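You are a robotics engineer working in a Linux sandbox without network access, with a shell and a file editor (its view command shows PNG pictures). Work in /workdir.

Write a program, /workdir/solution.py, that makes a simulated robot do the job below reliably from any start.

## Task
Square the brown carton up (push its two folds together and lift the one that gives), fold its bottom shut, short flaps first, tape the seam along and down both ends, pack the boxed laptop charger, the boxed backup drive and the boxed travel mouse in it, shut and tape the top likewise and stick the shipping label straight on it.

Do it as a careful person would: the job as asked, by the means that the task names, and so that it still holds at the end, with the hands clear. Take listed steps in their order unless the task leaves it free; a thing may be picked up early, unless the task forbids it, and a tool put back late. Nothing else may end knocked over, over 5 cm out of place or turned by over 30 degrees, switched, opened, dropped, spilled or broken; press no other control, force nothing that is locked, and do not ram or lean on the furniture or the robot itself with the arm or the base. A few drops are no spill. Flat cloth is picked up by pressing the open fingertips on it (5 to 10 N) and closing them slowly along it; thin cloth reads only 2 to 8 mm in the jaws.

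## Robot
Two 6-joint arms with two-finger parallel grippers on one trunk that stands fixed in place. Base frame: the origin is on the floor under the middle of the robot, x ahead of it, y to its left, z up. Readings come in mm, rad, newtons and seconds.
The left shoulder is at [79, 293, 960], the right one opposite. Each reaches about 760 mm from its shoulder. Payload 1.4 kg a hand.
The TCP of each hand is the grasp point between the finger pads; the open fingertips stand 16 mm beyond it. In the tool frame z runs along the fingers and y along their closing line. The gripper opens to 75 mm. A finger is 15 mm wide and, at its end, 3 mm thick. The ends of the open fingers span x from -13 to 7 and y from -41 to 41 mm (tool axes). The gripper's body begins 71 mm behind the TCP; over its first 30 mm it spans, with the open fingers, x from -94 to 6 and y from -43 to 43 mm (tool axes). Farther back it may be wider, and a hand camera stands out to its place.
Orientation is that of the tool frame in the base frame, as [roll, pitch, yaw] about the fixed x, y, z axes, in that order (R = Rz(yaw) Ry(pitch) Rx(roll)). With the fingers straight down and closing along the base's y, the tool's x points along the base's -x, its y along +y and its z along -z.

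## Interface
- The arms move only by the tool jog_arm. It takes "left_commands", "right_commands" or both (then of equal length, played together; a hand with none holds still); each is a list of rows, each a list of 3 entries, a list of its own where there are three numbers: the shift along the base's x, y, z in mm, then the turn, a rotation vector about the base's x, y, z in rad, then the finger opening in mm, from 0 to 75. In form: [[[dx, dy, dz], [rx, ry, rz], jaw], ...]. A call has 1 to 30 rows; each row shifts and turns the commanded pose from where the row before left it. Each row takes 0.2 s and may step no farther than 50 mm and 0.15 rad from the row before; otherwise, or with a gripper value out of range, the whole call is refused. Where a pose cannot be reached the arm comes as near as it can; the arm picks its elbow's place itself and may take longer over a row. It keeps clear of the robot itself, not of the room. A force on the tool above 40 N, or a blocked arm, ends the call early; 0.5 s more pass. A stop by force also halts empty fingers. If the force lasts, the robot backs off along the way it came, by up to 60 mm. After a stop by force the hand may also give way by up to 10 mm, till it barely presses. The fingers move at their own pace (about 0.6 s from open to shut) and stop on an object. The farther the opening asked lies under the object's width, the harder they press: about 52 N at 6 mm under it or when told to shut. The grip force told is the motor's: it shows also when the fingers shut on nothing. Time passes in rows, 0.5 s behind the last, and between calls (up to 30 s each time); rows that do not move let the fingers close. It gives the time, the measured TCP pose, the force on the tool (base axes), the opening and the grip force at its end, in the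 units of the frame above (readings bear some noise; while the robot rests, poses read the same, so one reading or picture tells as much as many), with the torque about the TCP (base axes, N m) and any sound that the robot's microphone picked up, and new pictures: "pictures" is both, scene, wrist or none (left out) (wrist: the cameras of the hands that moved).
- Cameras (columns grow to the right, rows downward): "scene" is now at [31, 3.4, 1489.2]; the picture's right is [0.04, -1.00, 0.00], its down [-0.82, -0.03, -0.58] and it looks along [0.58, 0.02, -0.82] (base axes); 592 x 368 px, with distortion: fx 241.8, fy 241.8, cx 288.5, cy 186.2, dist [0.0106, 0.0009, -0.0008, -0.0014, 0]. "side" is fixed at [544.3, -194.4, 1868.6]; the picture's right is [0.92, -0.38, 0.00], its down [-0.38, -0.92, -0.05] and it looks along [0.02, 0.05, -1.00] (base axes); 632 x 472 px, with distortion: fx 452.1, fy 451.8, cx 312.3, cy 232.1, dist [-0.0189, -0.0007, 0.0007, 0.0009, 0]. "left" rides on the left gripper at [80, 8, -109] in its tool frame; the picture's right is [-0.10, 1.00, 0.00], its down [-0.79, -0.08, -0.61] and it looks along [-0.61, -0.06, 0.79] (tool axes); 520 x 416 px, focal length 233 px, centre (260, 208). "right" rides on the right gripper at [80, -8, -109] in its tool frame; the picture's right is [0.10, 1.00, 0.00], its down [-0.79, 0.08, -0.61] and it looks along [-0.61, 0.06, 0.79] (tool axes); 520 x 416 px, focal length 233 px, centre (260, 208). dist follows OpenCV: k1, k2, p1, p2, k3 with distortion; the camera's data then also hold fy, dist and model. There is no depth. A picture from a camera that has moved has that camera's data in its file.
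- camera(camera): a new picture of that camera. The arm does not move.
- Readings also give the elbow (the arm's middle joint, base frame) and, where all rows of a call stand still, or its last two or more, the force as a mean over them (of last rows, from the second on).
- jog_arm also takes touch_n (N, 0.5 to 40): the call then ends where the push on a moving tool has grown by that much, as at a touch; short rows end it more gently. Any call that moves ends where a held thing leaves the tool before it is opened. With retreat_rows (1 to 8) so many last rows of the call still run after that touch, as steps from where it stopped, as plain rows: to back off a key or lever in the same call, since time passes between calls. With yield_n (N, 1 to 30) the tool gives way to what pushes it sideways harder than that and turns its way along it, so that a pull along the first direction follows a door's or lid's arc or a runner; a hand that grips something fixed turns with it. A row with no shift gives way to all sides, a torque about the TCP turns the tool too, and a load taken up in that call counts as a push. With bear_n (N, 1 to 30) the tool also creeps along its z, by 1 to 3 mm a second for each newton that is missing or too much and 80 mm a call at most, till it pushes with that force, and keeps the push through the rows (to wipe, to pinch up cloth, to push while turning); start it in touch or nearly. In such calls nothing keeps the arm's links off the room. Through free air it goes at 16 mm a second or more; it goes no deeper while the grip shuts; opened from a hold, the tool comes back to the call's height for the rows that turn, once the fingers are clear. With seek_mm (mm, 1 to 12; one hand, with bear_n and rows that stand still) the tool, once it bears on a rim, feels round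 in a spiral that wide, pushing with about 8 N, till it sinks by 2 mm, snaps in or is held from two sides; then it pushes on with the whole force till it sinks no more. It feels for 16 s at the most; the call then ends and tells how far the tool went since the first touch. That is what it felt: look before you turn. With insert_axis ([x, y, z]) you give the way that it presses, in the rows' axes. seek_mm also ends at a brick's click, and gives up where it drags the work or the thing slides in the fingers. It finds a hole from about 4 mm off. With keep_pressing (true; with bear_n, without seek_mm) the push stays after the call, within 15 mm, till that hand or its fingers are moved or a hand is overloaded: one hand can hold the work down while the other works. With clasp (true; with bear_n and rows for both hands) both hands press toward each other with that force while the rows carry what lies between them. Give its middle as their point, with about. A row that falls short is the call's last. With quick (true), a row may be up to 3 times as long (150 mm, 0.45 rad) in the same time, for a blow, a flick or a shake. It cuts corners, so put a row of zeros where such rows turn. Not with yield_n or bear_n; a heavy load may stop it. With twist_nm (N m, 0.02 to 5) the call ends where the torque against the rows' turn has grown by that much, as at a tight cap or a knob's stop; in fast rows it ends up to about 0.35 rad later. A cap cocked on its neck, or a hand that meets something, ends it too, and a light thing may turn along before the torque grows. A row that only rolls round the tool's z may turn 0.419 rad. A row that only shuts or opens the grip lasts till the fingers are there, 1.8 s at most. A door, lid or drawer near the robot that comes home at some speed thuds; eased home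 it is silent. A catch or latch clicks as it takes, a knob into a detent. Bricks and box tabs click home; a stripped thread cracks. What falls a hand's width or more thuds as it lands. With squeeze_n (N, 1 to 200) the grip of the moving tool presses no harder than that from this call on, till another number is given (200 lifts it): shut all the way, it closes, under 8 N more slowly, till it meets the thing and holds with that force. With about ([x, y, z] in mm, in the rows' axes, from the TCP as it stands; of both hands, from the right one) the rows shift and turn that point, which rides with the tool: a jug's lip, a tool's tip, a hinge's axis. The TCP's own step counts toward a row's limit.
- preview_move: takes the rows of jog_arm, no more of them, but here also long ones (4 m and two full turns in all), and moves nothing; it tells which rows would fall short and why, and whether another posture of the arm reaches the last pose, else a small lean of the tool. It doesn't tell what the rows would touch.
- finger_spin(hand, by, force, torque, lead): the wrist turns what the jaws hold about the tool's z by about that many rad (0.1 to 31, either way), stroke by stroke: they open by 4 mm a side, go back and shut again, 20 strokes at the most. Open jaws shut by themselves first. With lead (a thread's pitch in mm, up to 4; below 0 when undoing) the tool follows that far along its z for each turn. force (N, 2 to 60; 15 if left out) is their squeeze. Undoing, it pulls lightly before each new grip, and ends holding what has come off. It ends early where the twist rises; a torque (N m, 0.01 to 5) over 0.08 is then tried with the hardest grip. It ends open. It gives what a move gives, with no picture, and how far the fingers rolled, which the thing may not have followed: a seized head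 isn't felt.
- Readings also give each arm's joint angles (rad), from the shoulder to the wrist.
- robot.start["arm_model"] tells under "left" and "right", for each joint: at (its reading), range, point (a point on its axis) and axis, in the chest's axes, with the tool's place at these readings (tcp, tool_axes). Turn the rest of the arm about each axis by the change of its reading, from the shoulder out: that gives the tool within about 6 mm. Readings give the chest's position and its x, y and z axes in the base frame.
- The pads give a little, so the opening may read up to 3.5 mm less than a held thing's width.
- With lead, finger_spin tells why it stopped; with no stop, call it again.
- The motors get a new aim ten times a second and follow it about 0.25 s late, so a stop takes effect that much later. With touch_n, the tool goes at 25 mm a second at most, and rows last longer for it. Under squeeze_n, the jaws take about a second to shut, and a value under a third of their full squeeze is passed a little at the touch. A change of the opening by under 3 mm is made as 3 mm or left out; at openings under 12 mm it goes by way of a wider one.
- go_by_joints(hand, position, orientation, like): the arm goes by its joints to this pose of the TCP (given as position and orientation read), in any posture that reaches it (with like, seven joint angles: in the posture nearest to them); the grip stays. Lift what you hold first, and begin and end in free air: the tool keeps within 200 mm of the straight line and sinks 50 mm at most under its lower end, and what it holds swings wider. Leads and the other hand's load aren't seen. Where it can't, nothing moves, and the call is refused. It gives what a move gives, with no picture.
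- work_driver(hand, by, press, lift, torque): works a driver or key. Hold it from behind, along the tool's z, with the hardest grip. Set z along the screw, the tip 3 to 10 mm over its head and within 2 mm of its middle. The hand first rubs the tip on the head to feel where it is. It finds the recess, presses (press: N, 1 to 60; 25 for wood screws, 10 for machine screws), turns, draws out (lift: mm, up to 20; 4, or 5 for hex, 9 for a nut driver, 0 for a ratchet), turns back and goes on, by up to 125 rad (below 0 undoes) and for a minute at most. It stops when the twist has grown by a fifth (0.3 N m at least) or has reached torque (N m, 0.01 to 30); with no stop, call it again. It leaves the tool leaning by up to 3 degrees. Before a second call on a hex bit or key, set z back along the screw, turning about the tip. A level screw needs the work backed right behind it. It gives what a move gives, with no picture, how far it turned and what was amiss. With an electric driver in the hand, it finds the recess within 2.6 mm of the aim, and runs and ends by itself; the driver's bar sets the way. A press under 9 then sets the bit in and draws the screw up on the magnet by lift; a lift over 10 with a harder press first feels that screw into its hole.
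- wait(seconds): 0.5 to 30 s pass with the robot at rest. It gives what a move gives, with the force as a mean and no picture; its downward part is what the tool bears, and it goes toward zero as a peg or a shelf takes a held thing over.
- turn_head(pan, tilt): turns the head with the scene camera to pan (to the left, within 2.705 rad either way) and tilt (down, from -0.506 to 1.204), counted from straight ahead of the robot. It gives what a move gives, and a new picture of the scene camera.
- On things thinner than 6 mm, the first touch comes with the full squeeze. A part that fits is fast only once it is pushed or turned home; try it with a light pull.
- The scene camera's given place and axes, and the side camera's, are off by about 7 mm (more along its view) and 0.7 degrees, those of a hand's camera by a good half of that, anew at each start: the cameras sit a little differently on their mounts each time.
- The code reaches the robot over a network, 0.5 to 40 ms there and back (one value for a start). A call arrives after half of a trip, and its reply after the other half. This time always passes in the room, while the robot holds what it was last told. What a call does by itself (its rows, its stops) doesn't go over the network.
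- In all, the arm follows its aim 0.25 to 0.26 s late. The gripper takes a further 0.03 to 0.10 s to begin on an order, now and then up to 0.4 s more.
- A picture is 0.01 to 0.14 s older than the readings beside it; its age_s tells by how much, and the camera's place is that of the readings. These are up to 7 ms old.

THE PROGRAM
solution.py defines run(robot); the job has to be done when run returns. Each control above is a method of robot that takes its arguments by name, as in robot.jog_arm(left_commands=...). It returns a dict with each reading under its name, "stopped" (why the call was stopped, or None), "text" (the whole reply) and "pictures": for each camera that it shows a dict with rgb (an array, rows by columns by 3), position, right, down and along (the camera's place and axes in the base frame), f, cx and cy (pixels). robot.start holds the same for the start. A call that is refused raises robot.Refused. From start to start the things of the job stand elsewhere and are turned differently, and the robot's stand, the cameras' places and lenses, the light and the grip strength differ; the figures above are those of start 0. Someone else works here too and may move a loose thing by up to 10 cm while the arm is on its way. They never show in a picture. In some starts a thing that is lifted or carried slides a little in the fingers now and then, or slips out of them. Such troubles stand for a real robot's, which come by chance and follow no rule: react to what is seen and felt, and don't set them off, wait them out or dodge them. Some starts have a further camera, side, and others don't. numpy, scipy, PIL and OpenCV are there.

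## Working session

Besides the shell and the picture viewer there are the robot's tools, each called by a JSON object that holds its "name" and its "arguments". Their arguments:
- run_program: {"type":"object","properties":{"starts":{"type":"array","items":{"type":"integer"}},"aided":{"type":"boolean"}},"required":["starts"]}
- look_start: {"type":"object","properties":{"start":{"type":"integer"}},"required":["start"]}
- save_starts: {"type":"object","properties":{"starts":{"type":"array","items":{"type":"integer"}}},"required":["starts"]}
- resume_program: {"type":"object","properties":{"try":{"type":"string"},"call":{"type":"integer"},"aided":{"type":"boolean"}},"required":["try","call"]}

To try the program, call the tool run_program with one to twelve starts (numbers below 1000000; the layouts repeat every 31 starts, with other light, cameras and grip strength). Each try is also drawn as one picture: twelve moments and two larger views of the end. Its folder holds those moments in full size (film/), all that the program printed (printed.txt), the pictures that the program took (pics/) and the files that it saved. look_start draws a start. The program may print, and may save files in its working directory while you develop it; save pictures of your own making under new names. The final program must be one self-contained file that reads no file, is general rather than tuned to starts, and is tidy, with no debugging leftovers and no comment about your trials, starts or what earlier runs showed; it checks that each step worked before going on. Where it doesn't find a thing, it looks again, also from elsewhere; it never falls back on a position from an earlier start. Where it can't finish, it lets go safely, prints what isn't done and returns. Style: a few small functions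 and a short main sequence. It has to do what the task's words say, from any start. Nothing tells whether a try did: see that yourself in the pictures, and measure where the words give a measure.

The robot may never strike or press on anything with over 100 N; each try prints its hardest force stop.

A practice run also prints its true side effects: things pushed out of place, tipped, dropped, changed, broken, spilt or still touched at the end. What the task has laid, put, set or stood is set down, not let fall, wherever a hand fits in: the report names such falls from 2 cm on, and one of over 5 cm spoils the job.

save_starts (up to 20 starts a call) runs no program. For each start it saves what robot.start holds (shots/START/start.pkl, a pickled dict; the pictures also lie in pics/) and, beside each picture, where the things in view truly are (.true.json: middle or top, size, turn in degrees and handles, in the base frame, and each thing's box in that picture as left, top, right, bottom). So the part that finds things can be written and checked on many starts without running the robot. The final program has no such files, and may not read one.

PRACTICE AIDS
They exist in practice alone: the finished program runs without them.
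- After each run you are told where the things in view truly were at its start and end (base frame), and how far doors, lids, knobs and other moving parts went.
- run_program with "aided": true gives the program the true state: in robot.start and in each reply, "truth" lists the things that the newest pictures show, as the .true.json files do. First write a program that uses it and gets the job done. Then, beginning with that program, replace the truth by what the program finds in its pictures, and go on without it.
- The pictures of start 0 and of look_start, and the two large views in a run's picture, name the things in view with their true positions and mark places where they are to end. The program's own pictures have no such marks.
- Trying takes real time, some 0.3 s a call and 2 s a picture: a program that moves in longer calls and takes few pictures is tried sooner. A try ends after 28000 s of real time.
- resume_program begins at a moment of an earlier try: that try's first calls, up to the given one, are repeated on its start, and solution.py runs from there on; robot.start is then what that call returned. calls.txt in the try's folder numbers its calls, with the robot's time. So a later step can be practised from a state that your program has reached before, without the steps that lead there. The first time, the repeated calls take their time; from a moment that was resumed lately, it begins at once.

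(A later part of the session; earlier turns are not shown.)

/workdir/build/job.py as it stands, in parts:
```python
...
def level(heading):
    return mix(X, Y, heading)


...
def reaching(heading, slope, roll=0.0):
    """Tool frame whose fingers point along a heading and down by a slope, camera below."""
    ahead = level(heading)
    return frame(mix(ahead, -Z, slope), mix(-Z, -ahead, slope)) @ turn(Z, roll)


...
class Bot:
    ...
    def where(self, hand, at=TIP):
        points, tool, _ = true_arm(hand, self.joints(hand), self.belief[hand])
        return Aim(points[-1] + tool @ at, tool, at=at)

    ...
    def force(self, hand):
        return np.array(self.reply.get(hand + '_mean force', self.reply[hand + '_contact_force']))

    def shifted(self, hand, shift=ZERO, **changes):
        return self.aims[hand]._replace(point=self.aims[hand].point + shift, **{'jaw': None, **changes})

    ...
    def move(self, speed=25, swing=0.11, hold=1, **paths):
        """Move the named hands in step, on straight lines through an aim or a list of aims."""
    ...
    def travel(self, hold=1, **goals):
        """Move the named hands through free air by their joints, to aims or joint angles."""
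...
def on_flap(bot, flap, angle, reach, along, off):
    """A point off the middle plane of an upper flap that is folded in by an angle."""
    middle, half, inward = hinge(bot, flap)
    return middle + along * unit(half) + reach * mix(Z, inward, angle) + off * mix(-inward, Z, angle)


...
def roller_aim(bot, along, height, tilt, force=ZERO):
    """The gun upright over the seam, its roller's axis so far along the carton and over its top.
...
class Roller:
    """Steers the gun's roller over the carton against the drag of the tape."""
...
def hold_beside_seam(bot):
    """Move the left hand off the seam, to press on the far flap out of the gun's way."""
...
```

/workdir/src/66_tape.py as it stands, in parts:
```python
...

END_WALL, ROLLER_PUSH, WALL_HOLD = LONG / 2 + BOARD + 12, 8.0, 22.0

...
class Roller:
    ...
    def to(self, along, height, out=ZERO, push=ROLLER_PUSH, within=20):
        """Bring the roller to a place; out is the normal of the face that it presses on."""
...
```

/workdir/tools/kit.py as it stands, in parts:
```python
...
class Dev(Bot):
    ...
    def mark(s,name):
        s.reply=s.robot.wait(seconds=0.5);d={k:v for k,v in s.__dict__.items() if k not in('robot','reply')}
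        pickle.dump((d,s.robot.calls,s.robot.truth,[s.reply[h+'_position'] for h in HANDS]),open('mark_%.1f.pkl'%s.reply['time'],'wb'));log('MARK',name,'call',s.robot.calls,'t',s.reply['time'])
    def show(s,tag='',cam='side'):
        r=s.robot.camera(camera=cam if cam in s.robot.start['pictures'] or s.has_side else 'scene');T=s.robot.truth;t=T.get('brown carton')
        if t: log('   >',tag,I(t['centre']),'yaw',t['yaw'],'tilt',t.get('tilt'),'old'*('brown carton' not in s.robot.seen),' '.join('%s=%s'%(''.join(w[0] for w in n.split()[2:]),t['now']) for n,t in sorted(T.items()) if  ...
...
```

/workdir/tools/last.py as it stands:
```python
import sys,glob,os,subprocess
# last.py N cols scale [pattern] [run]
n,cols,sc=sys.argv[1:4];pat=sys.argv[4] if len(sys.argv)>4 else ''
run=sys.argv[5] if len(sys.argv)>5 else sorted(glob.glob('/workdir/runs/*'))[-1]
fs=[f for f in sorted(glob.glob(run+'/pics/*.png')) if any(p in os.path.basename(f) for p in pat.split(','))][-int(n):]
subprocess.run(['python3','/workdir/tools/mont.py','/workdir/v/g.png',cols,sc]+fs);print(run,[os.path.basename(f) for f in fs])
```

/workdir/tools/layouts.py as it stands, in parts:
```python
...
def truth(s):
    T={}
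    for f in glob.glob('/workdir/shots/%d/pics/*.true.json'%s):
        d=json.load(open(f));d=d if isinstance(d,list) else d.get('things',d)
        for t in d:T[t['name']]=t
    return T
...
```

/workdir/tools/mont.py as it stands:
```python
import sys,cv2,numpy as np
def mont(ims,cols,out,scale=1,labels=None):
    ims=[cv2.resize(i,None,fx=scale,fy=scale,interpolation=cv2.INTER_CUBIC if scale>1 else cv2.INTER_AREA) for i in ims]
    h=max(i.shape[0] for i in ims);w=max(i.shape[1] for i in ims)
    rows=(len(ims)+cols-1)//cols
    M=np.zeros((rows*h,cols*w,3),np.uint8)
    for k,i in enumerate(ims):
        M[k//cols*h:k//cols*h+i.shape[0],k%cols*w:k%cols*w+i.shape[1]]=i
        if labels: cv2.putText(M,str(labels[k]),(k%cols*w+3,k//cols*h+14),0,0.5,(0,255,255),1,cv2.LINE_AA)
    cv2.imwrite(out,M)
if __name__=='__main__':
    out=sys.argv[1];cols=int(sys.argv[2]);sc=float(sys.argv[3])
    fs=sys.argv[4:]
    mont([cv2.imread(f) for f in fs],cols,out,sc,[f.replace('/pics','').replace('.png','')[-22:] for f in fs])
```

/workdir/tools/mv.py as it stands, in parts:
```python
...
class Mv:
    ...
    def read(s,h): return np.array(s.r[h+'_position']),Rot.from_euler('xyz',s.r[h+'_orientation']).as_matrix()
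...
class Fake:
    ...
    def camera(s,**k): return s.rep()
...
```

```bash
cd /workdir && grep -h "RES\|FAIL\| > " $(ls -d runs/* | tail -1)/log.txt | cut -c1-100
```

```text
   > 0 [ 376 -211  861] yaw -52.0 tilt 90  bbf=89.4 fbf=90.3 lbf=90.0 lw=88.1 rbf=90.0 
RES back 20 4 3.7 [ 1  1 21]
   >  [ 376 -211  861] yaw -52.0 tilt 90  bbf=89.2 fbf=90.3 lbf=90.0 lw=88.1 rbf=90.0 
RES back 20 7 5.7 [ 1  0 24]
   >  [ 376 -211  861] yaw -52.0 tilt 90  bbf=89.1 fbf=90.3 lbf=90.0 lw=88.1 rbf=90.0 
RES back 20 10 8.7 [ 0  0 27]
   >  [ 376 -211  861] yaw -52.0 tilt 90  bbf=89.1 fbf=90.3 lbf=90.0 lw=88.1 rbf=90.0 
   > 0 [ 376 -211  861] yaw -52.0 tilt 90  bbf=88.8 fbf=90.3 lbf=90.0 lw=88.0 rbf=90.0 
RES fwd 20 4 1.4 [ 0  1 17]
   >  [ 376 -211  861] yaw -52.0 tilt 90  bbf=88.4 fbf=90.3 lbf=90.0 lw=88.0 rbf=90.0 
RES fwd 20 7 3.8 [-1  0 15]
   >  [ 376 -211  861] yaw -52.0 tilt 90  bbf=87.7 fbf=90.3 lbf=90.0 lw=88.0 rbf=90.0 
RES fwd 20 10 7.2 [ 0  0 13]
   >  [ 376 -211  861] yaw -52.0 tilt 90  bbf=87.3 fbf=90.3 lbf=90.0 lw=88.0 rbf=90.0 
RES fwd 20 13 8.1 [ 0  0 10]
   >  [ 376 -211  861] yaw -52.0 tilt 90  bbf=86.8 fbf=90.3 lbf=90.0 lw=88.0 rbf=90.0 
   > 0 [ 376 -211  861] yaw -52.0 tilt 90  bbf=87.9 fbf=90.3 lbf=90.0 lw=88.0 rbf=90.0 
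RES across 20 4 12.9 [-1 -1 20]
   >  [ 376 -211  861] yaw -52.0 tilt 90  bbf=84.7 fbf=90.3 lbf=90.0 lw=88.0 rbf=90.0 
```

```bash
cd /workdir && tools/sol <<'EOF'
psi=b.belief['carton'][2];along=level(psi);b.note=lambda*a:None
b.move(right=roller_aim(b,-END_WALL-40,-58,18))
for hd,sl,ro,jaw in((180,40,0,0),(180,50,0,0),(180,60,0,0),(180,68,0,0),(180,60,0,30),(220,40,-45,0),(220,55,-45,0),(180,40,90,0),(180,55,90,0),(180,68,90,0),(180,55,90,30)):
    t=reaching(psi-hd,sl,ro)
    c=np.array([[x,y,16] for x in(-13,7) for y in(-3-jaw/2,3+jaw/2)]);z=c@t[2];at=c[z<z.min()+.5].mean(0)
    b.move(15,left=b.shifted('left',40*Z,force=ZERO))
    s=Aim(on_flap(b,FAR,90,25,75,1),t,jaw,at=at);d=level(psi-hd+90)
    b.travel(left=s._replace(point=s.point+40*Z));b.move(10,left=s);b.move(left=s._replace(force=-14*Z));p0=b.where('left').point;o=[]
    for f in(3.5,3.5,-3.5,-3.5):
        b.move(hold=3,left=s._replace(force=-14*Z+f*d));o.append((round((b.where('left').point-p0)@d),round(b.force('left')@d)))
    log('RES',(hd,sl,ro,jaw),o,I(b.force('left')),I(b.where('left',at).point));b.move(left=s)
b.show()
EOF
```

```text
(no output)
```

{"name": "resume_program", "arguments": {"try": "085_start1", "call": 217, "aided": true}}

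```text
start 1: the program ran to its end; ended at 580 s after 101 calls; force stops 0; side effects: ct gun is still touched; picture: runs/089_start1/film.png
truly, at the start (base frame, mm): brown carton middle [450.0, -115.0, 742.0], turned -90.0 degrees; boxed laptop charger middle [350.0, 186.0, 757.0], turned 62.0 degrees; brown carton inside top [410.0, -115.0, 818.0], turned -90.0 degrees; boxed backup drive middle [489.0, 132.0, 752.0], turned -122.0 degrees; boxed travel mouse middle [402.0, 323.0, 758.0], turned 32.0 degrees; shipping label middle [614.0, 120.0, 815.0], turned -90.0 degrees; brown carton left bottom flap middle [370.0, -85.0, 748.0], turned to 0.0 degrees (shut 90.0, open 0.0); brown carton front bottom flap middle [366.0, -115.0, 742.0], turned to 0.0 degrees (shut 90.0, open 0.0); brown carton left wall middle [450.0, -85.0, 748.0], turned to 2.0 degrees (shut 90.0, open 0.0); brown carton back bottom flap middle [366.0, -265.0, 751.0], turned to 0.0 degrees (shut 90.0, open 0.0); brown carton back wall middle [450.0, -265.0, 751.0], turned to 178.0 degrees (shut 90.0, open 0.0); brown carton left top flap middle [530.0, -85.0, 748.0], turned to 0.0 degrees (shut 90.0, open 0.0); brown carton front top flap middle [534.0, -115.0, 742.0], turned to 0.0 degrees (shut 90.0, open 0.0); brown carton back top flap middle [534.0, -265.0, 751.0], turned to 0.0 degrees (shut 90.0, open 0.0); label feeder middle [640.0, 120.0, 777.0], turned -90.0 degrees
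truly, at the end (base frame, mm): brown carton middle [461.0, -151.0, 861.0], turned -78.0 degrees; boxed laptop charger middle [350.0, 186.0, 757.0], turned 62.0 degrees; brown carton inside top [536.0, -135.0, 901.0], turned -78.0 degrees; boxed backup drive middle [489.0, 132.0, 752.0], turned -122.0 degrees; boxed travel mouse middle [402.0, 323.0, 758.0], turned 32.0 degrees; shipping label middle [614.0, 120.0, 815.0], turned -90.0 degrees; brown carton front bottom flap middle [490.0, -145.0, 931.0], turned to 51.7 degrees (shut 90.0, open 0.0); brown carton left bottom flap middle [522.0, -68.0, 905.0], turned to 87.1 degrees (shut 90.0, open 0.0); red tape gun middle [590.0, -366.0, 972.0], turned 124.0 degrees; brown carton left wall middle [514.0, -31.0, 861.0], turned to 89.8 degrees (shut 90.0, open 0.0); brown carton back bottom flap middle [582.0, -125.0, 932.0], turned to 50.1 degrees (shut 90.0, open 0.0); brown carton front top flap middle [460.0, -151.0, 778.0], turned to -0.8 degrees (shut 90.0, open 0.0); brown carton right bottom flap middle [550.0, -202.0, 905.0], turned to 87.0 degrees (shut 90.0, open 0.0); brown carton left top flap middle [514.0, -31.0, 782.0], turned to -0.0 degrees (shut 90.0, open 0.0); brown carton back wall middle [611.0, -119.0, 861.0], turned to 90.2 degrees (shut 90.0, open 0.0); brown carton back top flap middle [609.0, -120.0, 778.0], turned to 2.9 degrees (shut 90.0, open 0.0)
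truly, parts that move: brown carton left bottom flap turns from 90 (shut) to 0 (open) degrees: 0 at the start, 0 to 113 on the way, 87.1 at the end; brown carton front bottom flap turns from 90 (shut) to 0 (open) degrees: 0 at the start, 0 to 90.3 on the way, 51.7 at the end; brown carton left wall turns from 90 (shut) to 0 (open) degrees: 2 at the start, 2 to 90.2 on the way, 89.8 at the end; brown carton back bottom flap turns from 90 (shut) to 0 (open) degrees: 0 at the start, 0 to 89.6 on the way, 50.1 at the end; brown carton back wall turns from 90 (shut) to 0 (open) degrees: 178 at the start, 89.8 to 178 on the way, 90.2 at the end; brown carton left top flap turns from 90 (shut) to 0 (open) degrees: 0 at the start, 0 to 0 on the way, -0 at the end; brown carton front top flap turns from 90 (shut) to 0 (open) degrees: 0 at the start, -4.7 to 4.1 on the way, -0.8 at the end; brown carton back top flap turns from 90 (shut) to 0 (open) degrees: 0 at the start, -1.3 to 15.7 on the way, 2.9 at the end
```

```bash
cd /workdir && grep -h "RES\|FAIL\| > " $(ls -d runs/* | tail -1)/log.txt | cut -c1-140
```

```text
RES (180, 40, 0, 0) [(6, -2), (6, -2), (-10, 1), (-10, 1)] [1 1 7] [419 -72 893]
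RES (180, 50, 0, 0) [(7, -2), (7, -2), (-5, 1), (-5, 2)] [ 0  3 17] [429 -76 909]
RES (180, 60, 0, 0) [(8, -2), (8, -2), (-2, 1), (-2, 2)] [ 1  1 12] [430 -76 905]
RES (180, 68, 0, 0) [(7, -2), (7, -2), (-3, 1), (-4, 2)] [ 0  2 11] [431 -78 906]
RES (180, 60, 0, 30) [(16, -1), (17, -1), (3, 2), (3, 2)] [-1  5 28] [456 -84 933]
RES (220, 40, -45, 0) [(5, -3), (5, -3), (-5, 0), (-5, -1)] [-1  0  8] [432 -72 898]
RES (220, 55, -45, 0) [(3, -3), (7, -4), (-5, 0), (-4, 0)] [ 0  1 11] [426 -76 908]
RES (180, 40, 90, 0) [(9, -2), (9, -2), (-16, 0), (-16, 1)] [1 0 0] [394 -54 856]
RES (180, 55, 90, 0) [(10, 0), (10, 0), (-12, 0), (-13, 0)] [0 0 0] [396 -59 873]
RES (180, 68, 90, 0) [(11, 0), (11, 0), (-12, 0), (-12, 0)] [0 0 0] [404 -67 884]
RES (180, 55, 90, 30) [(7, -2), (7, -2), (-1, 2), (-1, 2)] [-1  3  9] [419 -63 890]
   >  [ 461 -151  861] yaw -78.0 tilt 90  bbf=50.1 btf=2.9 fbf=51.7 lbf=87.1 lw=89.8 rbf=87.0 
```

```bash
cd /workdir && tools/sol <<'EOF'
b.note=lambda*a:None;b.show('begin')
def sync():
    b.show();T=b.robot.truth['brown carton'];c=np.array(T['centre'][:2])+77*level(T['yaw']+90)[:2]
    b.belief.set('carton',[*c,T['yaw']+180,0,90,90,90,90],[1]*8,partial(box_shape,UPSIDE_DOWN));return T['yaw']+180
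go(b,'right',REST);go(b,'left',REST)
for hd,sl,ro,jaw,reach in((180,42,0,0,35),(180,52,0,0,35),(180,65,0,0,35),(180,42,0,0,66),(180,42,0,44,54),(180,60,0,44,54),(200,42,-45,0,35),(180,42,90,0,35),(180,60,90,0,35),(180,50,90,30,35)):
    psi=sync();t=reaching(psi-hd,sl,ro)
    c=np.array([[x,y,16] for x in(-13,7) for y in(-3-jaw/2,3+jaw/2)]);z=c@t[2];at=c[z<z.min()+.5].mean(0)
    s=Aim(on_flap(b,FAR,90,reach+22*(jaw==44),70,1),t,jaw,at=at);d=level(psi)
    b.travel(left=s._replace(point=s.point+40*Z));b.move(10,left=s);b.move(left=s._replace(force=-14*Z));p0=b.where('left').point;o=[]
    for f in(4,8,12):
        b.move(hold=3,left=s._replace(force=-14*Z+f*d));o.append((round((b.where('left').point-p0)@d),round(b.force('left')@d),round(b.force('left')[2])))
    log('RES',(hd,sl,ro,jaw,reach),o,I(b.where('left',at).point))
    b.move(left=Aim(b.where('left',at).point,t,at=at));b.move(15,left=b.shifted('left',40*Z))
sync()
EOF
```

```text
(no output)
```

{"name": "resume_program", "arguments": {"try": "055_start1", "call": 276, "aided": true}}

```text
start 1: the program ran to its end; ended at 659 s after 76 calls; force stops 0; side effects: none; picture: runs/090_start1/film.png
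truly, at the start (base frame, mm): brown carton middle [450.0, -115.0, 742.0], turned -90.0 degrees; boxed laptop charger middle [350.0, 186.0, 757.0], turned 62.0 degrees; brown carton inside top [410.0, -115.0, 818.0], turned -90.0 degrees; boxed backup drive middle [489.0, 132.0, 752.0], turned -122.0 degrees; boxed travel mouse middle [402.0, 323.0, 758.0], turned 32.0 degrees; shipping label middle [614.0, 120.0, 815.0], turned -90.0 degrees; brown carton left bottom flap middle [370.0, -85.0, 748.0], turned to 0.0 degrees (shut 90.0, open 0.0); brown carton front bottom flap middle [366.0, -115.0, 742.0], turned to 0.0 degrees (shut 90.0, open 0.0); brown carton left wall middle [450.0, -85.0, 748.0], turned to 2.0 degrees (shut 90.0, open 0.0); brown carton back bottom flap middle [366.0, -265.0, 751.0], turned to 0.0 degrees (shut 90.0, open 0.0); brown carton back wall middle [450.0, -265.0, 751.0], turned to 178.0 degrees (shut 90.0, open 0.0); brown carton left top flap middle [530.0, -85.0, 748.0], turned to 0.0 degrees (shut 90.0, open 0.0); brown carton front top flap middle [534.0, -115.0, 742.0], turned to 0.0 degrees (shut 90.0, open 0.0); brown carton back top flap middle [534.0, -265.0, 751.0], turned to 0.0 degrees (shut 90.0, open 0.0); label feeder middle [640.0, 120.0, 777.0], turned -90.0 degrees
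truly, at the end (base frame, mm): brown carton middle [341.0, -165.0, 849.0], turned 23.0 degrees; boxed laptop charger middle [350.0, 186.0, 757.0], turned 62.0 degrees; brown carton inside top [396.0, -98.0, 846.0], turned 23.0 degrees; boxed backup drive middle [489.0, 132.0, 752.0], turned -122.0 degrees; boxed travel mouse middle [402.0, 323.0, 758.0], turned 32.0 degrees; shipping label middle [614.0, 120.0, 815.0], turned -90.0 degrees; brown carton front bottom flap middle [358.0, -108.0, 847.0], turned to 90.3 degrees (shut 90.0, open 0.0); brown carton right bottom flap middle [399.0, -95.0, 917.0], turned to 90.0 degrees (shut 90.0, open 0.0); brown carton left bottom flap middle [392.0, -98.0, 780.0], turned to 90.0 degrees (shut 90.0, open 0.0); brown carton front top flap middle [373.0, -242.0, 849.0], turned to 0.7 degrees (shut 90.0, open 0.0); brown carton right wall middle [415.0, -133.0, 955.0], turned to 87.8 degrees (shut 90.0, open 0.0); brown carton back bottom flap middle [430.0, -78.0, 850.0], turned to 90.3 degrees (shut 90.0, open 0.0); brown carton left wall middle [408.0, -137.0, 742.0], turned to 87.8 degrees (shut 90.0, open 0.0); brown carton right top flap middle [446.0, -207.0, 955.0], turned to 0.2 degrees (shut 90.0, open 0.0); brown carton back wall middle [482.0, -105.0, 848.0], turned to 92.2 degrees (shut 90.0, open 0.0); brown carton left top flap middle [439.0, -210.0, 743.0], turned to 1.3 degrees (shut 90.0, open 0.0)
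truly, parts that move: brown carton left bottom flap turns from 90 (shut) to 0 (open) degrees: 0 at the start, 0 to 129.8 on the way, 90 at the end; brown carton front bottom flap turns from 90 (shut) to 0 (open) degrees: 0 at the start, -6.2 to 90.3 on the way, 90.3 at the end; brown carton left wall turns from 90 (shut) to 0 (open) degrees: 2 at the start, 2 to 135 on the way, 87.8 at the end; brown carton back bottom flap turns from 90 (shut) to 0 (open) degrees: 0 at the start, -25 to 90.3 on the way, 90.3 at the end; brown carton back wall turns from 90 (shut) to 0 (open) degrees: 178 at the start, 45 to 178 on the way, 92.2 at the end; brown carton left top flap turns from 90 (shut) to 0 (open) degrees: 0 at the start, 0 to 3.4 on the way, 1.3 at the end; brown carton front top flap turns from 90 (shut) to 0 (open) degrees: 0 at the start, -5.1 to 4.7 on the way, 0.7 at the end; brown carton back top flap turns from 90 (shut) to 0 (open) degrees: 0 at the start, -3.4 to 7 on the way, -0.5 at the end
```

```bash
cd /workdir && grep -h "RES\|FAIL\| > " $(ls -d runs/* | tail -1)/log.txt | cut -c1-100
```

```text
   > begin [ 352 -178  861] yaw -71.0 tilt 90  bbf=90.3 fbf=90.3 lbf=90.0 lw=87.8 rbf=90.0 
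   >  [ 352 -178  861] yaw -71.0 tilt 90  fbf=90.3 rbf=90.0 
RES (180, 42, 0, 0, 35) [(3, -1, 16), (10, 0, 19), (15, 0, 22)] [440 -59 905]
   >  [ 352 -178  861] yaw -71.0 tilt 90  bbf=90.3 fbf=90.3 lbf=90.0 lw=87.8 rbf=90.0 
RES (180, 52, 0, 0, 35) [(2, 0, 16), (5, -3, 18), (13, -2, 22)] [437 -58 906]
   >  [ 352 -175  861] yaw -70.0 tilt 90  bbf=90.3 fbf=90.3 lbf=90.0 lw=87.8 rbf=90.0 
RES (180, 65, 0, 0, 35) [(2, 1, 19), (29, 1, 22), (74, 5, 16)] [398  13 897]
   >  [ 369 -233  861] yaw -68.0 tilt 90  bbf=90.3 fbf=90.3 lbf=90.0 lw=87.8 rbf=90.0 
RES (180, 42, 0, 0, 66) [(1, 0, 17), (7, 0, 20), (14, 0, 22)] [ 422 -120  902]
   >  [ 369 -233  861] yaw -68.0 tilt 90  bbf=90.3 fbf=90.2 lbf=90.0 lw=87.8 rbf=90.0 
RES (180, 42, 0, 44, 54) [(4, 0, 16), (9, 0, 19), (15, 0, 22)] [ 410 -125  901]
   >  [ 369 -233  861] yaw -68.0 tilt 90  bbf=90.3 fbf=90.3 lbf=90.0 lw=87.8 rbf=90.0 
RES (180, 60, 0, 44, 54) [(2, -2, 16), (15, -1, 18), (73, 2, 26)] [381 -73 901]
   >  [ 324 -131  884] yaw -62.0 tilt 92  bbf=90.3 fbf=90.3 lbf=90.0 lw=87.8 rbf=90.0 
RES (200, 42, -45, 0, 35) [(13, -1, 0), (24, 0, 0), (38, 1, 0)] [361  33 867]
   >  [ 341 -165  849] yaw 23.0 tilt 92  bbf=90.3 fbf=90.3 lbf=90.0 lw=87.8 rbf=90.0 
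RES (180, 42, 90, 0, 35) [(10, 0, 0), (21, 0, 0), (27, 0, 0)] [ 189 -110  861]
FAILED Trouble('a pose is out of reach') [('run', 18), ('move', 636), ('play', 25)]
   >  [ 341 -165  849] yaw 23.0 tilt 92  bbf=90.3 fbf=90.3 lbf=90.0 lw=87.8 rbf=90.0 
```

```bash
cd /workdir && tools/sol <<'EOF'
psi=b.belief['carton'][2];along=level(psi);roller=Roller(b)
b.move(left=b.shifted('left', force=-24 * Z))
roller.to(-END_WALL - 6, -58)
roller.to(-END_WALL, -58, -along, 4)
for height in range(-58, -9, 12):
    roller.to(-END_WALL, height, -along,5)
roller.to(-END_WALL, -4, -along, 4)
roller.to(-END_WALL - 1, 8)
b.show('wall','scene')
b.move(left=b.shifted('left', force=-12 * Z))
roller.to(-END_WALL + 5, 18, within=5)
roller.to(-101, 18, within=4)
roller.to(-101, 13, Z, 4)
for place in range(-101, 100, 10):
    if place == -11:
        b.show('a');hold_beside_seam(b)
    roller.to(place, 13, Z,np.interp(place,[-100,100],[7,2]))
roller.to(99, 13, Z, 3)
roller.to(104, 17)
roller.to(END_WALL - 2, 14, within=4)
roller.to(END_WALL + 5, -4, within=4)
b.show('corner');b.show('corner','scene');b.robot.camera(camera='left');b.mark('corner')
EOF
```

```text
(no output)
```

{"name": "resume_program", "arguments": {"try": "085_start1", "call": 217, "aided": true}}

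```text
start 1: the program ran to its end; ended at 481 s after 51 calls; force stops 0; side effects: carton back bottom is still touched; ct gun is still touched; picture: runs/091_start1/film.png
truly, at the start (base frame, mm): brown carton middle [450.0, -115.0, 742.0], turned -90.0 degrees; boxed laptop charger middle [350.0, 186.0, 757.0], turned 62.0 degrees; brown carton inside top [410.0, -115.0, 818.0], turned -90.0 degrees; boxed backup drive middle [489.0, 132.0, 752.0], turned -122.0 degrees; boxed travel mouse middle [402.0, 323.0, 758.0], turned 32.0 degrees; shipping label middle [614.0, 120.0, 815.0], turned -90.0 degrees; brown carton left bottom flap middle [370.0, -85.0, 748.0], turned to 0.0 degrees (shut 90.0, open 0.0); brown carton front bottom flap middle [366.0, -115.0, 742.0], turned to 0.0 degrees (shut 90.0, open 0.0); brown carton left wall middle [450.0, -85.0, 748.0], turned to 2.0 degrees (shut 90.0, open 0.0); brown carton back bottom flap middle [366.0, -265.0, 751.0], turned to 0.0 degrees (shut 90.0, open 0.0); brown carton back wall middle [450.0, -265.0, 751.0], turned to 178.0 degrees (shut 90.0, open 0.0); brown carton left top flap middle [530.0, -85.0, 748.0], turned to 0.0 degrees (shut 90.0, open 0.0); brown carton front top flap middle [534.0, -115.0, 742.0], turned to 0.0 degrees (shut 90.0, open 0.0); brown carton back top flap middle [534.0, -265.0, 751.0], turned to 0.0 degrees (shut 90.0, open 0.0); label feeder middle [640.0, 120.0, 777.0], turned -90.0 degrees
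truly, at the end (base frame, mm): brown carton middle [376.0, -211.0, 861.0], turned -52.0 degrees; boxed laptop charger middle [350.0, 186.0, 757.0], turned 62.0 degrees; brown carton inside top [436.0, -164.0, 901.0], turned -52.0 degrees; boxed backup drive middle [489.0, 132.0, 752.0], turned -122.0 degrees; boxed travel mouse middle [402.0, 323.0, 758.0], turned 32.0 degrees; shipping label middle [614.0, 120.0, 815.0], turned -90.0 degrees; brown carton back bottom flap middle [470.0, -144.0, 907.0], turned to 90.0 degrees (shut 90.0, open 0.0); brown carton left bottom flap middle [394.0, -112.0, 903.0], turned to 89.9 degrees (shut 90.0, open 0.0); brown carton back wall middle [500.0, -120.0, 861.0], turned to 92.0 degrees (shut 90.0, open 0.0); red tape gun middle [298.0, 8.0, 1021.0], turned -51.0 degrees; brown carton left wall middle [372.0, -81.0, 861.0], turned to 88.0 degrees (shut 90.0, open 0.0); brown carton front bottom flap middle [406.0, -187.0, 907.0], turned to 90.2 degrees (shut 90.0, open 0.0); brown carton right bottom flap middle [481.0, -219.0, 903.0], turned to 89.9 degrees (shut 90.0, open 0.0); brown carton back top flap middle [499.0, -121.0, 778.0], turned to 0.9 degrees (shut 90.0, open 0.0); brown carton left top flap middle [372.0, -81.0, 782.0], turned to -0.0 degrees (shut 90.0, open 0.0); brown carton right wall middle [503.0, -250.0, 861.0], turned to 88.0 degrees (shut 90.0, open 0.0)
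truly, parts that move: brown carton left bottom flap turns from 90 (shut) to 0 (open) degrees: 0 at the start, 0 to 90 on the way, 89.9 at the end; brown carton front bottom flap turns from 90 (shut) to 0 (open) degrees: 0 at the start, 0 to 90.3 on the way, 90.2 at the end; brown carton left wall turns from 90 (shut) to 0 (open) degrees: 2 at the start, 2 to 88.1 on the way, 88 at the end; brown carton back bottom flap turns from 90 (shut) to 0 (open) degrees: 0 at the start, 0 to 90 on the way, 90 at the end; brown carton back wall turns from 90 (shut) to 0 (open) degrees: 178 at the start, 91.9 to 178 on the way, 92 at the end; brown carton left top flap turns from 90 (shut) to 0 (open) degrees: 0 at the start, 0 to 0 on the way, -0 at the end; brown carton front top flap turns from 90 (shut) to 0 (open) degrees: 0 at the start, -0.3 to 0 on the way, -0.2 at the end; brown carton back top flap turns from 90 (shut) to 0 (open) degrees: 0 at the start, 0 to 1.2 on the way, 0.9 at the end
```

```bash
cd /workdir && tools/lg 70 130; python3 tools/last.py 6 3 0.8
```

```text
run:6 427 l [385 -125 908] e [4 4 -1] [1 -2 0] F [0 1 22] g44 
 # -126.5 -58 miss [2 -2 -3] [-1 1 2] [0 0 0] [-3 1 -3] [1 0 22] [1 28 0]
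 # -120.5 -58 miss [1 1 0] [-1 1 2] [1 0 0] [-5 1 -4] [0 0 22] [1 28 0]
 # -120.5 -58 miss [1 1 -1] [0 0 3] [1 0 0] [-7 0 -3] [1 -1 22] [1 28 0]
 ~ heard: rip
 # -120.5 -46 miss [1 1 -1] [0 0 3] [2 0 0] [-5 0 -6] [0 1 22] [1 28 0]
 ~ heard: rip
 # -120.5 -34 miss [0 1 -2] [0 0 5] [2 0 0] [-5 0 -5] [0 0 23] [1 28 0]
 # -120.5 -22 miss [1 0 0] [0 -1 4] [2 0 0] [-5 1 -6] [0 0 23] [1 28 0]
 ~ heard: rip
 # -120.5 -10 miss [0 0 2] [0 -1 3] [3 0 0] [-4 0 -6] [0 -1 23] [1 28 0]
 ~ heard: rip
 # -120.5 -4 miss [4 1 7] [-2 -1 -1] [5 0 0] [-5 0 -2] [0 0 22] [2 28 -1]
 # -121.5 8 miss [-2 -1 1] [-1 -1 -2] [5 0 0] [2 -1 -6] [0 0 23] [2 28 -1]
 > wall [376 -211 861] yaw -52 tilt 90 bbf=88.8 fbf=90.3 lbf=90 lw=88.1 rbf=90 
run:14 438 l [387 -129 915] e [5 0 6] [0 -3 0] F [0 1 12] g44 
 # -115.5 18 miss [-3 1 -4] [1 -1 0] [5 0 0] [-2 1 -4] [1 1 13] [-3 27 7]
 # -101 18 miss [5 -5 -1] [-2 1 1] [5 0 0] [-3 1 -2] [-1 1 13] [-3 27 7]
 # -101 18 miss [2 -1 2] [-4 2 0] [5 0 0] [2 -2 -5] [-1 1 14] [-3 27 7]
 # -101 13 miss [-3 -2 -4] [-2 3 2] [5 0 -2] [-1 -1 2] [0 0 13] [-3 26 7]
 # -101 13 miss [-4 1 -1] [1 3 1] [5 0 -3] [-3 -1 5] [1 0 12] [-2 26 7]
 # -91 13 miss [-2 2 -1] [2 1 0] [5 0 -4] [-2 1 6] [0 0 13] [-2 26 7]
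 ~ heard: rip
 # -81 13 miss [0 2 1] [2 0 0] [5 0 -3] [-1 0 6] [0 0 12] [-2 26 6]
 ~ heard: rip
 # -71 13 miss [-1 1 -1] [2 -1 1] [5 0 -4] [-2 0 6] [0 -1 12] [-2 26 6]
 # -61 13 miss [-1 3 2] [3 -2 -1] [5 0 -3] [1 0 3] [0 -1 13] [-2 26 6]
 ~ heard: rip
 # -51 13 miss [-1 -1 0] [4 -2 0] [5 0 -3] [-1 1 2] [1 -1 13] [-2 26 6]
 # -41 13 miss [-1 -1 1] [4 -1 0] [5 0 -2] [-1 0 4] [0 -1 13] [-2 26 6]
 ~ heard: rip
 # -31 13 miss [1 -1 0] [3 -1 0] [5 0 -2] [-2 0 3] [0 0 13] [-2 26 6]
 ~ heard: rip
 # -21 13 miss [1 0 1] [3 -1 0] [5 0 -2] [-2 1 3] [0 0 12] [-2 25 6]
 > a [376 -211 861] yaw -52 tilt 90 bbf=90 fbf=90.3 lbf=90 lw=88 rbf=90 
withdraw:1088 455 l [354 -94 978] e [2 0 0] [1 -1 0] F [0 0 -1] g45 
hold_besi:1248 458 l [463 -102 920] e [-2 4 1] [1 0 1] F [1 -1 2] g0 
hold_besi:1249 459 l [463 -106 914] e [-2 0 5] [0 0 0] F [2 0 4] g0 
hold_besi:1250 460 l [465 -106 913] e [-1 -1 4] [0 0 0] F [-2 0 11] g0 
 # -11 13 miss [3 0 0] [2 -1 0] [5 0 -2] [-1 0 2] [0 1 12] [0 -1 4]
 ~ heard: rip
 # -1 13 miss [1 -1 0] [1 0 0] [5 0 -2] [-2 1 2] [1 1 12] [0 -1 4]
 ~ heard: rip
 # 9 13 miss [6 0 0] [-3 0 0] [5 0 -2] [-1 0 3] [0 0 13] [0 -1 4]
 # 19 13 miss [3 0 1] [-5 -1 -1] [5 0 -1] [-1 1 0] [1 -1 12] [0 -1 4]
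 # 29 13 miss [-1 1 0] [-4 -1 0] [5 0 -1] [0 1 1] [0 -1 13] [0 -1 4]
 ~ heard: rip
 # 39 13 miss [1 1 1] [-5 -2 -1] [5 0 0] [0 0 0] [0 -1 12] [0 -1 4]
 # 49 13 miss [2 -1 1] [-6 -1 0] [5 0 0] [0 0 -1] [1 0 13] [0 -1 4]
 ~ heard: rip
 # 59 13 miss [-2 -2 -1] [-5 0 0] [5 0 0] [0 0 0] [0 0 11] [0 -1 4]
 # 69 13 miss [-4 -2 -1] [-3 1 1] [5 0 -1] [1 0 0] [1 -1 13] [0 -1 4]
 # 79 13 miss [-3 -2 0] [-1 2 0] [5 0 -1] [-1 0 -2] [1 0 13] [0 -1 4]
 # 89 13 miss [0 0 -1] [-1 2 0] [5 0 -1] [0 0 -1] [1 0 13] [0 -1 4]
 # 99 13 miss [1 2 -1] [-2 1 1] [5 0 -2] [0 -1 -1] [1 0 12] [0 -1 4]
 # 99 13 miss [1 2 0] [-2 -1 0] [5 0 -2] [-1 0 -2] [1 0 12] [0 -1 4]
 # 104 17 miss [-1 1 -2] [-2 -1 1] [5 0 -2] [-1 0 -4] [0 0 12] [0 -1 4]
 # 118.5 14 miss [-2 2 4] [-1 -2 -1] [5 0 -2] [-1 -1 -5] [1 -1 13] [0 -1 4]
 # 118.5 14 miss [0 1 2] [-1 -2 -3] [5 0 -2] [-1 -2 -4] [0 0 13] [0 -1 4]
 # 125.5 -4 miss [0 -1 1] [0 -2 -3] [5 0 -2] [0 0 -4] [1 0 12] [0 -1 4]
 > corner [376 -211 861] yaw -52 tilt 90 bbf=90 fbf=90.2 lbf=89.9 lw=88 rbf=89.9 
 > corner [376 -211 861] yaw -52 tilt 90 bbf=90 fbf=90.2 lbf=89.9 lw=88 rbf=89.9 
MARK corner call 268 t 480.9
/workdir/runs/091_start1 ['271_scene.png', '286_side.png', '309_side.png', '310_scene.png', '311_left.png']
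```

View /workdir/v/g.png

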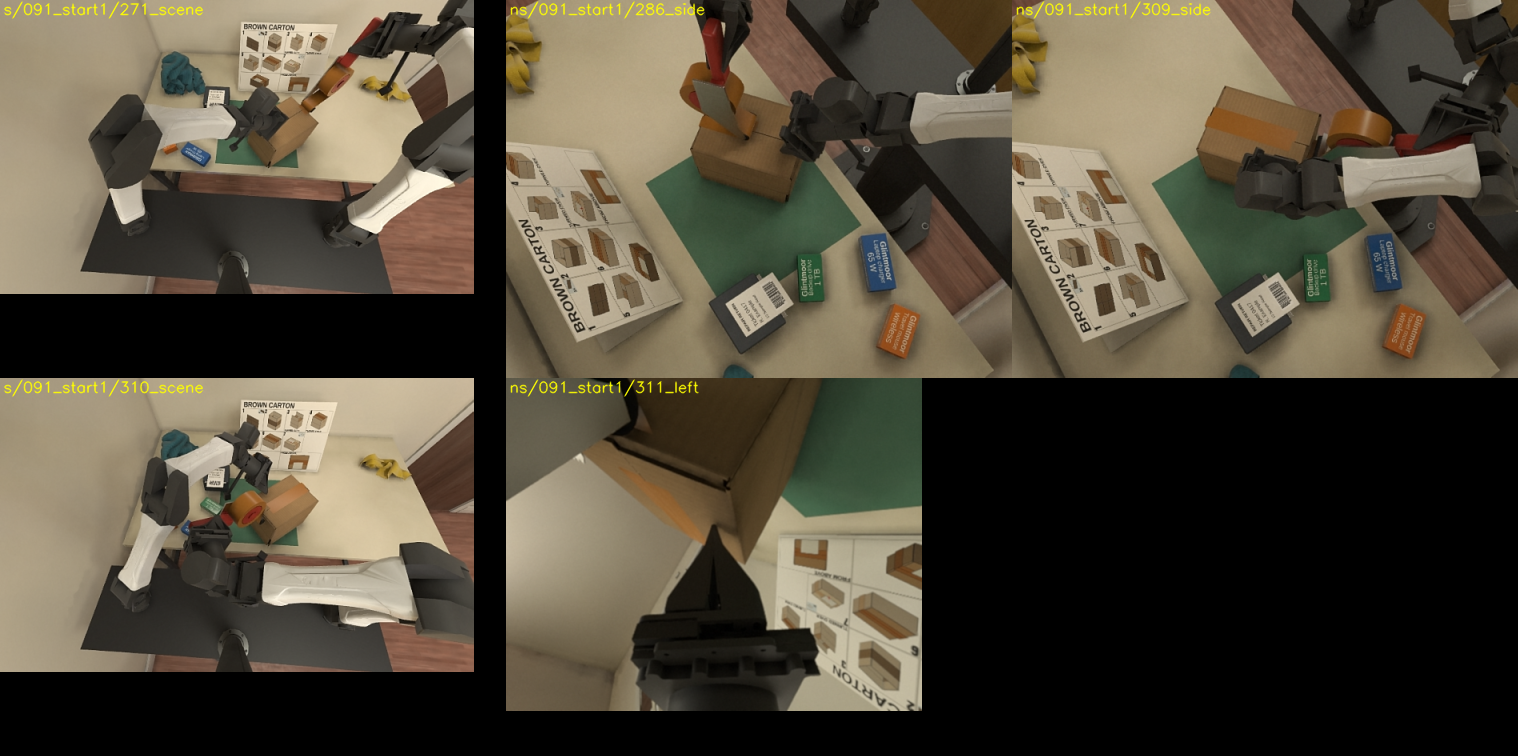

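```bash
cd /workdir && python3 - <<'EOF'
import re
s=open('src/66_tape.py').read()
s=s.replace("END_WALL, ROLLER_PUSH, WALL_HOLD = LONG / 2 + BOARD + 12, 8.0, 22.0","END_WALL, ROLLER_PUSH, WALL_HOLD = LONG / 2 + BOARD + 12, 6.0, 24.0")
s=s.replace("""    roller.to(END_WALL + 5, -4, within=4)
    bot.show('corner')
    bot.mark('corner')
""","""    roller.to(END_WALL + 5, -4, within=4)
    bot.move(left=bot.shifted('left', force=-WALL_HOLD * Z))
    bot.mark('corner')
""").replace("    roller.to(99, 13, Z, 3)\n","    roller.to(99, 13, Z, 4)\n")
open('src/66_tape.py','w').write(s)
EOF
tools/sol <<'EOF'
psi=b.belief['carton'][2];along=level(psi);roller=Roller(b)
b.move(left=b.shifted('left', force=-24 * Z))
roller.to(END_WALL, -6, along, 3)
for height in range(-8, -60, -10):
    roller.to(END_WALL, height, along,5.5)
b.show('wall');b.mark('far wall')
for tilt in(-50,-44,-38,-32):
    a=roller_aim(b,END_WALL,-58,tilt,-5*along);b.move(6,right=a._replace(point=a.point+roller.lead+roller.shift))
b.robot.camera(camera='left');b.robot.camera(camera='scene')
for off in(0,10,20,30,45,60,80,100):
    b.move(8,right=roller_aim(b,END_WALL+off,-58+off*.3,-32))
    if off in(30,100):b.robot.camera(camera='left')
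b.show('cut')
EOF
```

```text
(no output)
```

{"name": "resume_program", "arguments": {"try": "091_start1", "call": 268, "aided": true}}

```text
start 1: the program ran to its end; ended at 505 s after 27 calls; force stops 0; side effects: carton back bottom is still touched; ct gun is still touched; picture: runs/092_start1/film.png
truly, at the start (base frame, mm): brown carton middle [450.0, -115.0, 742.0], turned -90.0 degrees; boxed laptop charger middle [350.0, 186.0, 757.0], turned 62.0 degrees; brown carton inside top [410.0, -115.0, 818.0], turned -90.0 degrees; boxed backup drive middle [489.0, 132.0, 752.0], turned -122.0 degrees; boxed travel mouse middle [402.0, 323.0, 758.0], turned 32.0 degrees; shipping label middle [614.0, 120.0, 815.0], turned -90.0 degrees; brown carton left bottom flap middle [370.0, -85.0, 748.0], turned to 0.0 degrees (shut 90.0, open 0.0); brown carton front bottom flap middle [366.0, -115.0, 742.0], turned to 0.0 degrees (shut 90.0, open 0.0); brown carton left wall middle [450.0, -85.0, 748.0], turned to 2.0 degrees (shut 90.0, open 0.0); brown carton back bottom flap middle [366.0, -265.0, 751.0], turned to 0.0 degrees (shut 90.0, open 0.0); brown carton back wall middle [450.0, -265.0, 751.0], turned to 178.0 degrees (shut 90.0, open 0.0); brown carton left top flap middle [530.0, -85.0, 748.0], turned to 0.0 degrees (shut 90.0, open 0.0); brown carton front top flap middle [534.0, -115.0, 742.0], turned to 0.0 degrees (shut 90.0, open 0.0); brown carton back top flap middle [534.0, -265.0, 751.0], turned to 0.0 degrees (shut 90.0, open 0.0); label feeder middle [640.0, 120.0, 777.0], turned -90.0 degrees
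truly, at the end (base frame, mm): brown carton middle [387.0, -207.0, 862.0], turned -51.0 degrees; boxed laptop charger middle [350.0, 186.0, 757.0], turned 62.0 degrees; brown carton inside top [447.0, -159.0, 901.0], turned -51.0 degrees; boxed backup drive middle [489.0, 132.0, 752.0], turned -122.0 degrees; boxed travel mouse middle [402.0, 323.0, 758.0], turned 32.0 degrees; shipping label middle [614.0, 120.0, 815.0], turned -90.0 degrees; brown carton back bottom flap middle [480.0, -139.0, 907.0], turned to 90.1 degrees (shut 90.0, open 0.0); brown carton left bottom flap middle [405.0, -108.0, 903.0], turned to 89.8 degrees (shut 90.0, open 0.0); brown carton back wall middle [510.0, -115.0, 861.0], turned to 91.9 degrees (shut 90.0, open 0.0); red tape gun middle [283.0, -1.0, 1021.0], turned -60.0 degrees; brown carton left wall middle [382.0, -78.0, 861.0], turned to 88.1 degrees (shut 90.0, open 0.0); brown carton front bottom flap middle [417.0, -183.0, 907.0], turned to 90.1 degrees (shut 90.0, open 0.0); brown carton right bottom flap middle [493.0, -214.0, 903.0], turned to 89.8 degrees (shut 90.0, open 0.0); brown carton back top flap middle [505.0, -118.0, 777.0], turned to 8.3 degrees (shut 90.0, open 0.0); brown carton left top flap middle [381.0, -78.0, 781.0], turned to -0.0 degrees (shut 90.0, open 0.0); brown carton right wall middle [516.0, -244.0, 861.0], turned to 88.1 degrees (shut 90.0, open 0.0)
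truly, parts that move: brown carton left bottom flap turns from 90 (shut) to 0 (open) degrees: 0 at the start, 0 to 90 on the way, 89.8 at the end; brown carton front bottom flap turns from 90 (shut) to 0 (open) degrees: 0 at the start, 0 to 90.3 on the way, 90.1 at the end; brown carton left wall turns from 90 (shut) to 0 (open) degrees: 2 at the start, 2 to 88.1 on the way, 88.1 at the end; brown carton back bottom flap turns from 90 (shut) to 0 (open) degrees: 0 at the start, 0 to 90.1 on the way, 90.1 at the end; brown carton back wall turns from 90 (shut) to 0 (open) degrees: 178 at the start, 91.9 to 178 on the way, 91.9 at the end; brown carton left top flap turns from 90 (shut) to 0 (open) degrees: 0 at the start, 0 to 0 on the way, -0 at the end; brown carton front top flap turns from 90 (shut) to 0 (open) degrees: 0 at the start, -0.4 to 0 on the way, -0.4 at the end; brown carton back top flap turns from 90 (shut) to 0 (open) degrees: 0 at the start, 0 to 8.3 on the way, 8.3 at the end
```

```bash
cd /workdir && tools/lg 70 130; python3 tools/last.py 6 3 0.8
```

```text
run:6 482 l [463 -103 910] e [-2 3 1] [0 0 0] F [0 1 25] g0 
 # 120.5 -6 miss [0 -3 4] [0 2 -2] [0 0 0] [5 1 -4] [1 -1 26] [4 0 1]
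 ~ heard: snap, rip
 # 120.5 -8 miss [-1 -1 5] [1 2 -5] [-1 0 0] [5 -1 -2] [1 1 25] [3 0 1]
 # 120.5 -18 miss [0 1 1] [0 2 -6] [-1 0 0] [6 -1 -3] [1 0 25] [3 0 1]
 ~ heard: rip
 # 120.5 -28 miss [1 1 1] [0 1 -7] [0 0 0] [6 0 -3] [2 -1 26] [3 0 1]
 ~ heard: rip
 # 120.5 -38 miss [1 -1 -1] [0 1 -6] [0 0 0] [6 0 -3] [0 0 26] [3 0 1]
 # 120.5 -48 miss [0 -1 -1] [0 2 -5] [0 0 0] [7 0 -4] [1 0 26] [3 0 1]
 # 120.5 -58 miss [0 -1 -1] [0 2 -5] [0 0 0] [6 0 -2] [1 0 26] [3 0 1]
 > wall [376 -211 861] yaw -52 tilt 90 bbf=90 fbf=90.2 lbf=89.9 lw=88.1 rbf=89.9 
MARK far wall call 278 t 491.5
run:12 493 r [368 -72 852] e [1 0 6] [0 -1 -1] F [-3 4 -4] g22 
run:12 494 r [372 -72 853] e [5 0 7] [1 -1 -1] F [-3 6 -3] g22 
 ~ heard: snap
run:12 494 r [373 -70 855] e [6 2 9] [1 -2 -1] F [-4 6 -3] g22 
run:12 495 r [377 -71 856] e [10 1 10] [1 -2 -1] F [-5 5 -1] g22 
run:15 497 r [368 -71 852] e [3 3 2] [0 -1 0] F [0 0 -4] g22 
run:15 498 r [360 -63 855] e [1 2 1] [0 -1 1] F [0 -2 -4] g22 
run:15 499 r [355 -54 860] e [2 4 3] [0 -1 1] F [1 -1 -5] g22 
run:15 500 r [348 -47 861] e [2 3 2] [0 -1 1] F [0 -1 -5] g22 
run:15 501 r [338 -35 866] e [0 3 2] [0 0 1] F [0 -1 -5] g22 
run:15 502 r [329 -24 870] e [1 3 1] [0 0 1] F [0 -2 -5] g22 
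run:15 504 r [317 -34 873] e [2 -23 -2] [-2 -1 -2] F [2 -7 -8] g22 
run:15 505 r [305 -42 877] e [1 -47 -4] [-5 -1 -5] F [2 -14 -11] g22 
 > cut [387 -207 862] yaw -51 tilt 90 bbf=90.1 btf=8.3 fbf=90.1 lbf=89.8 lw=88.1 rbf=89.8 
/workdir/runs/092_start1 ['323_side.png', '329_left.png', '330_scene.png', '335_left.png', '340_left.png', '341_side.png']
```

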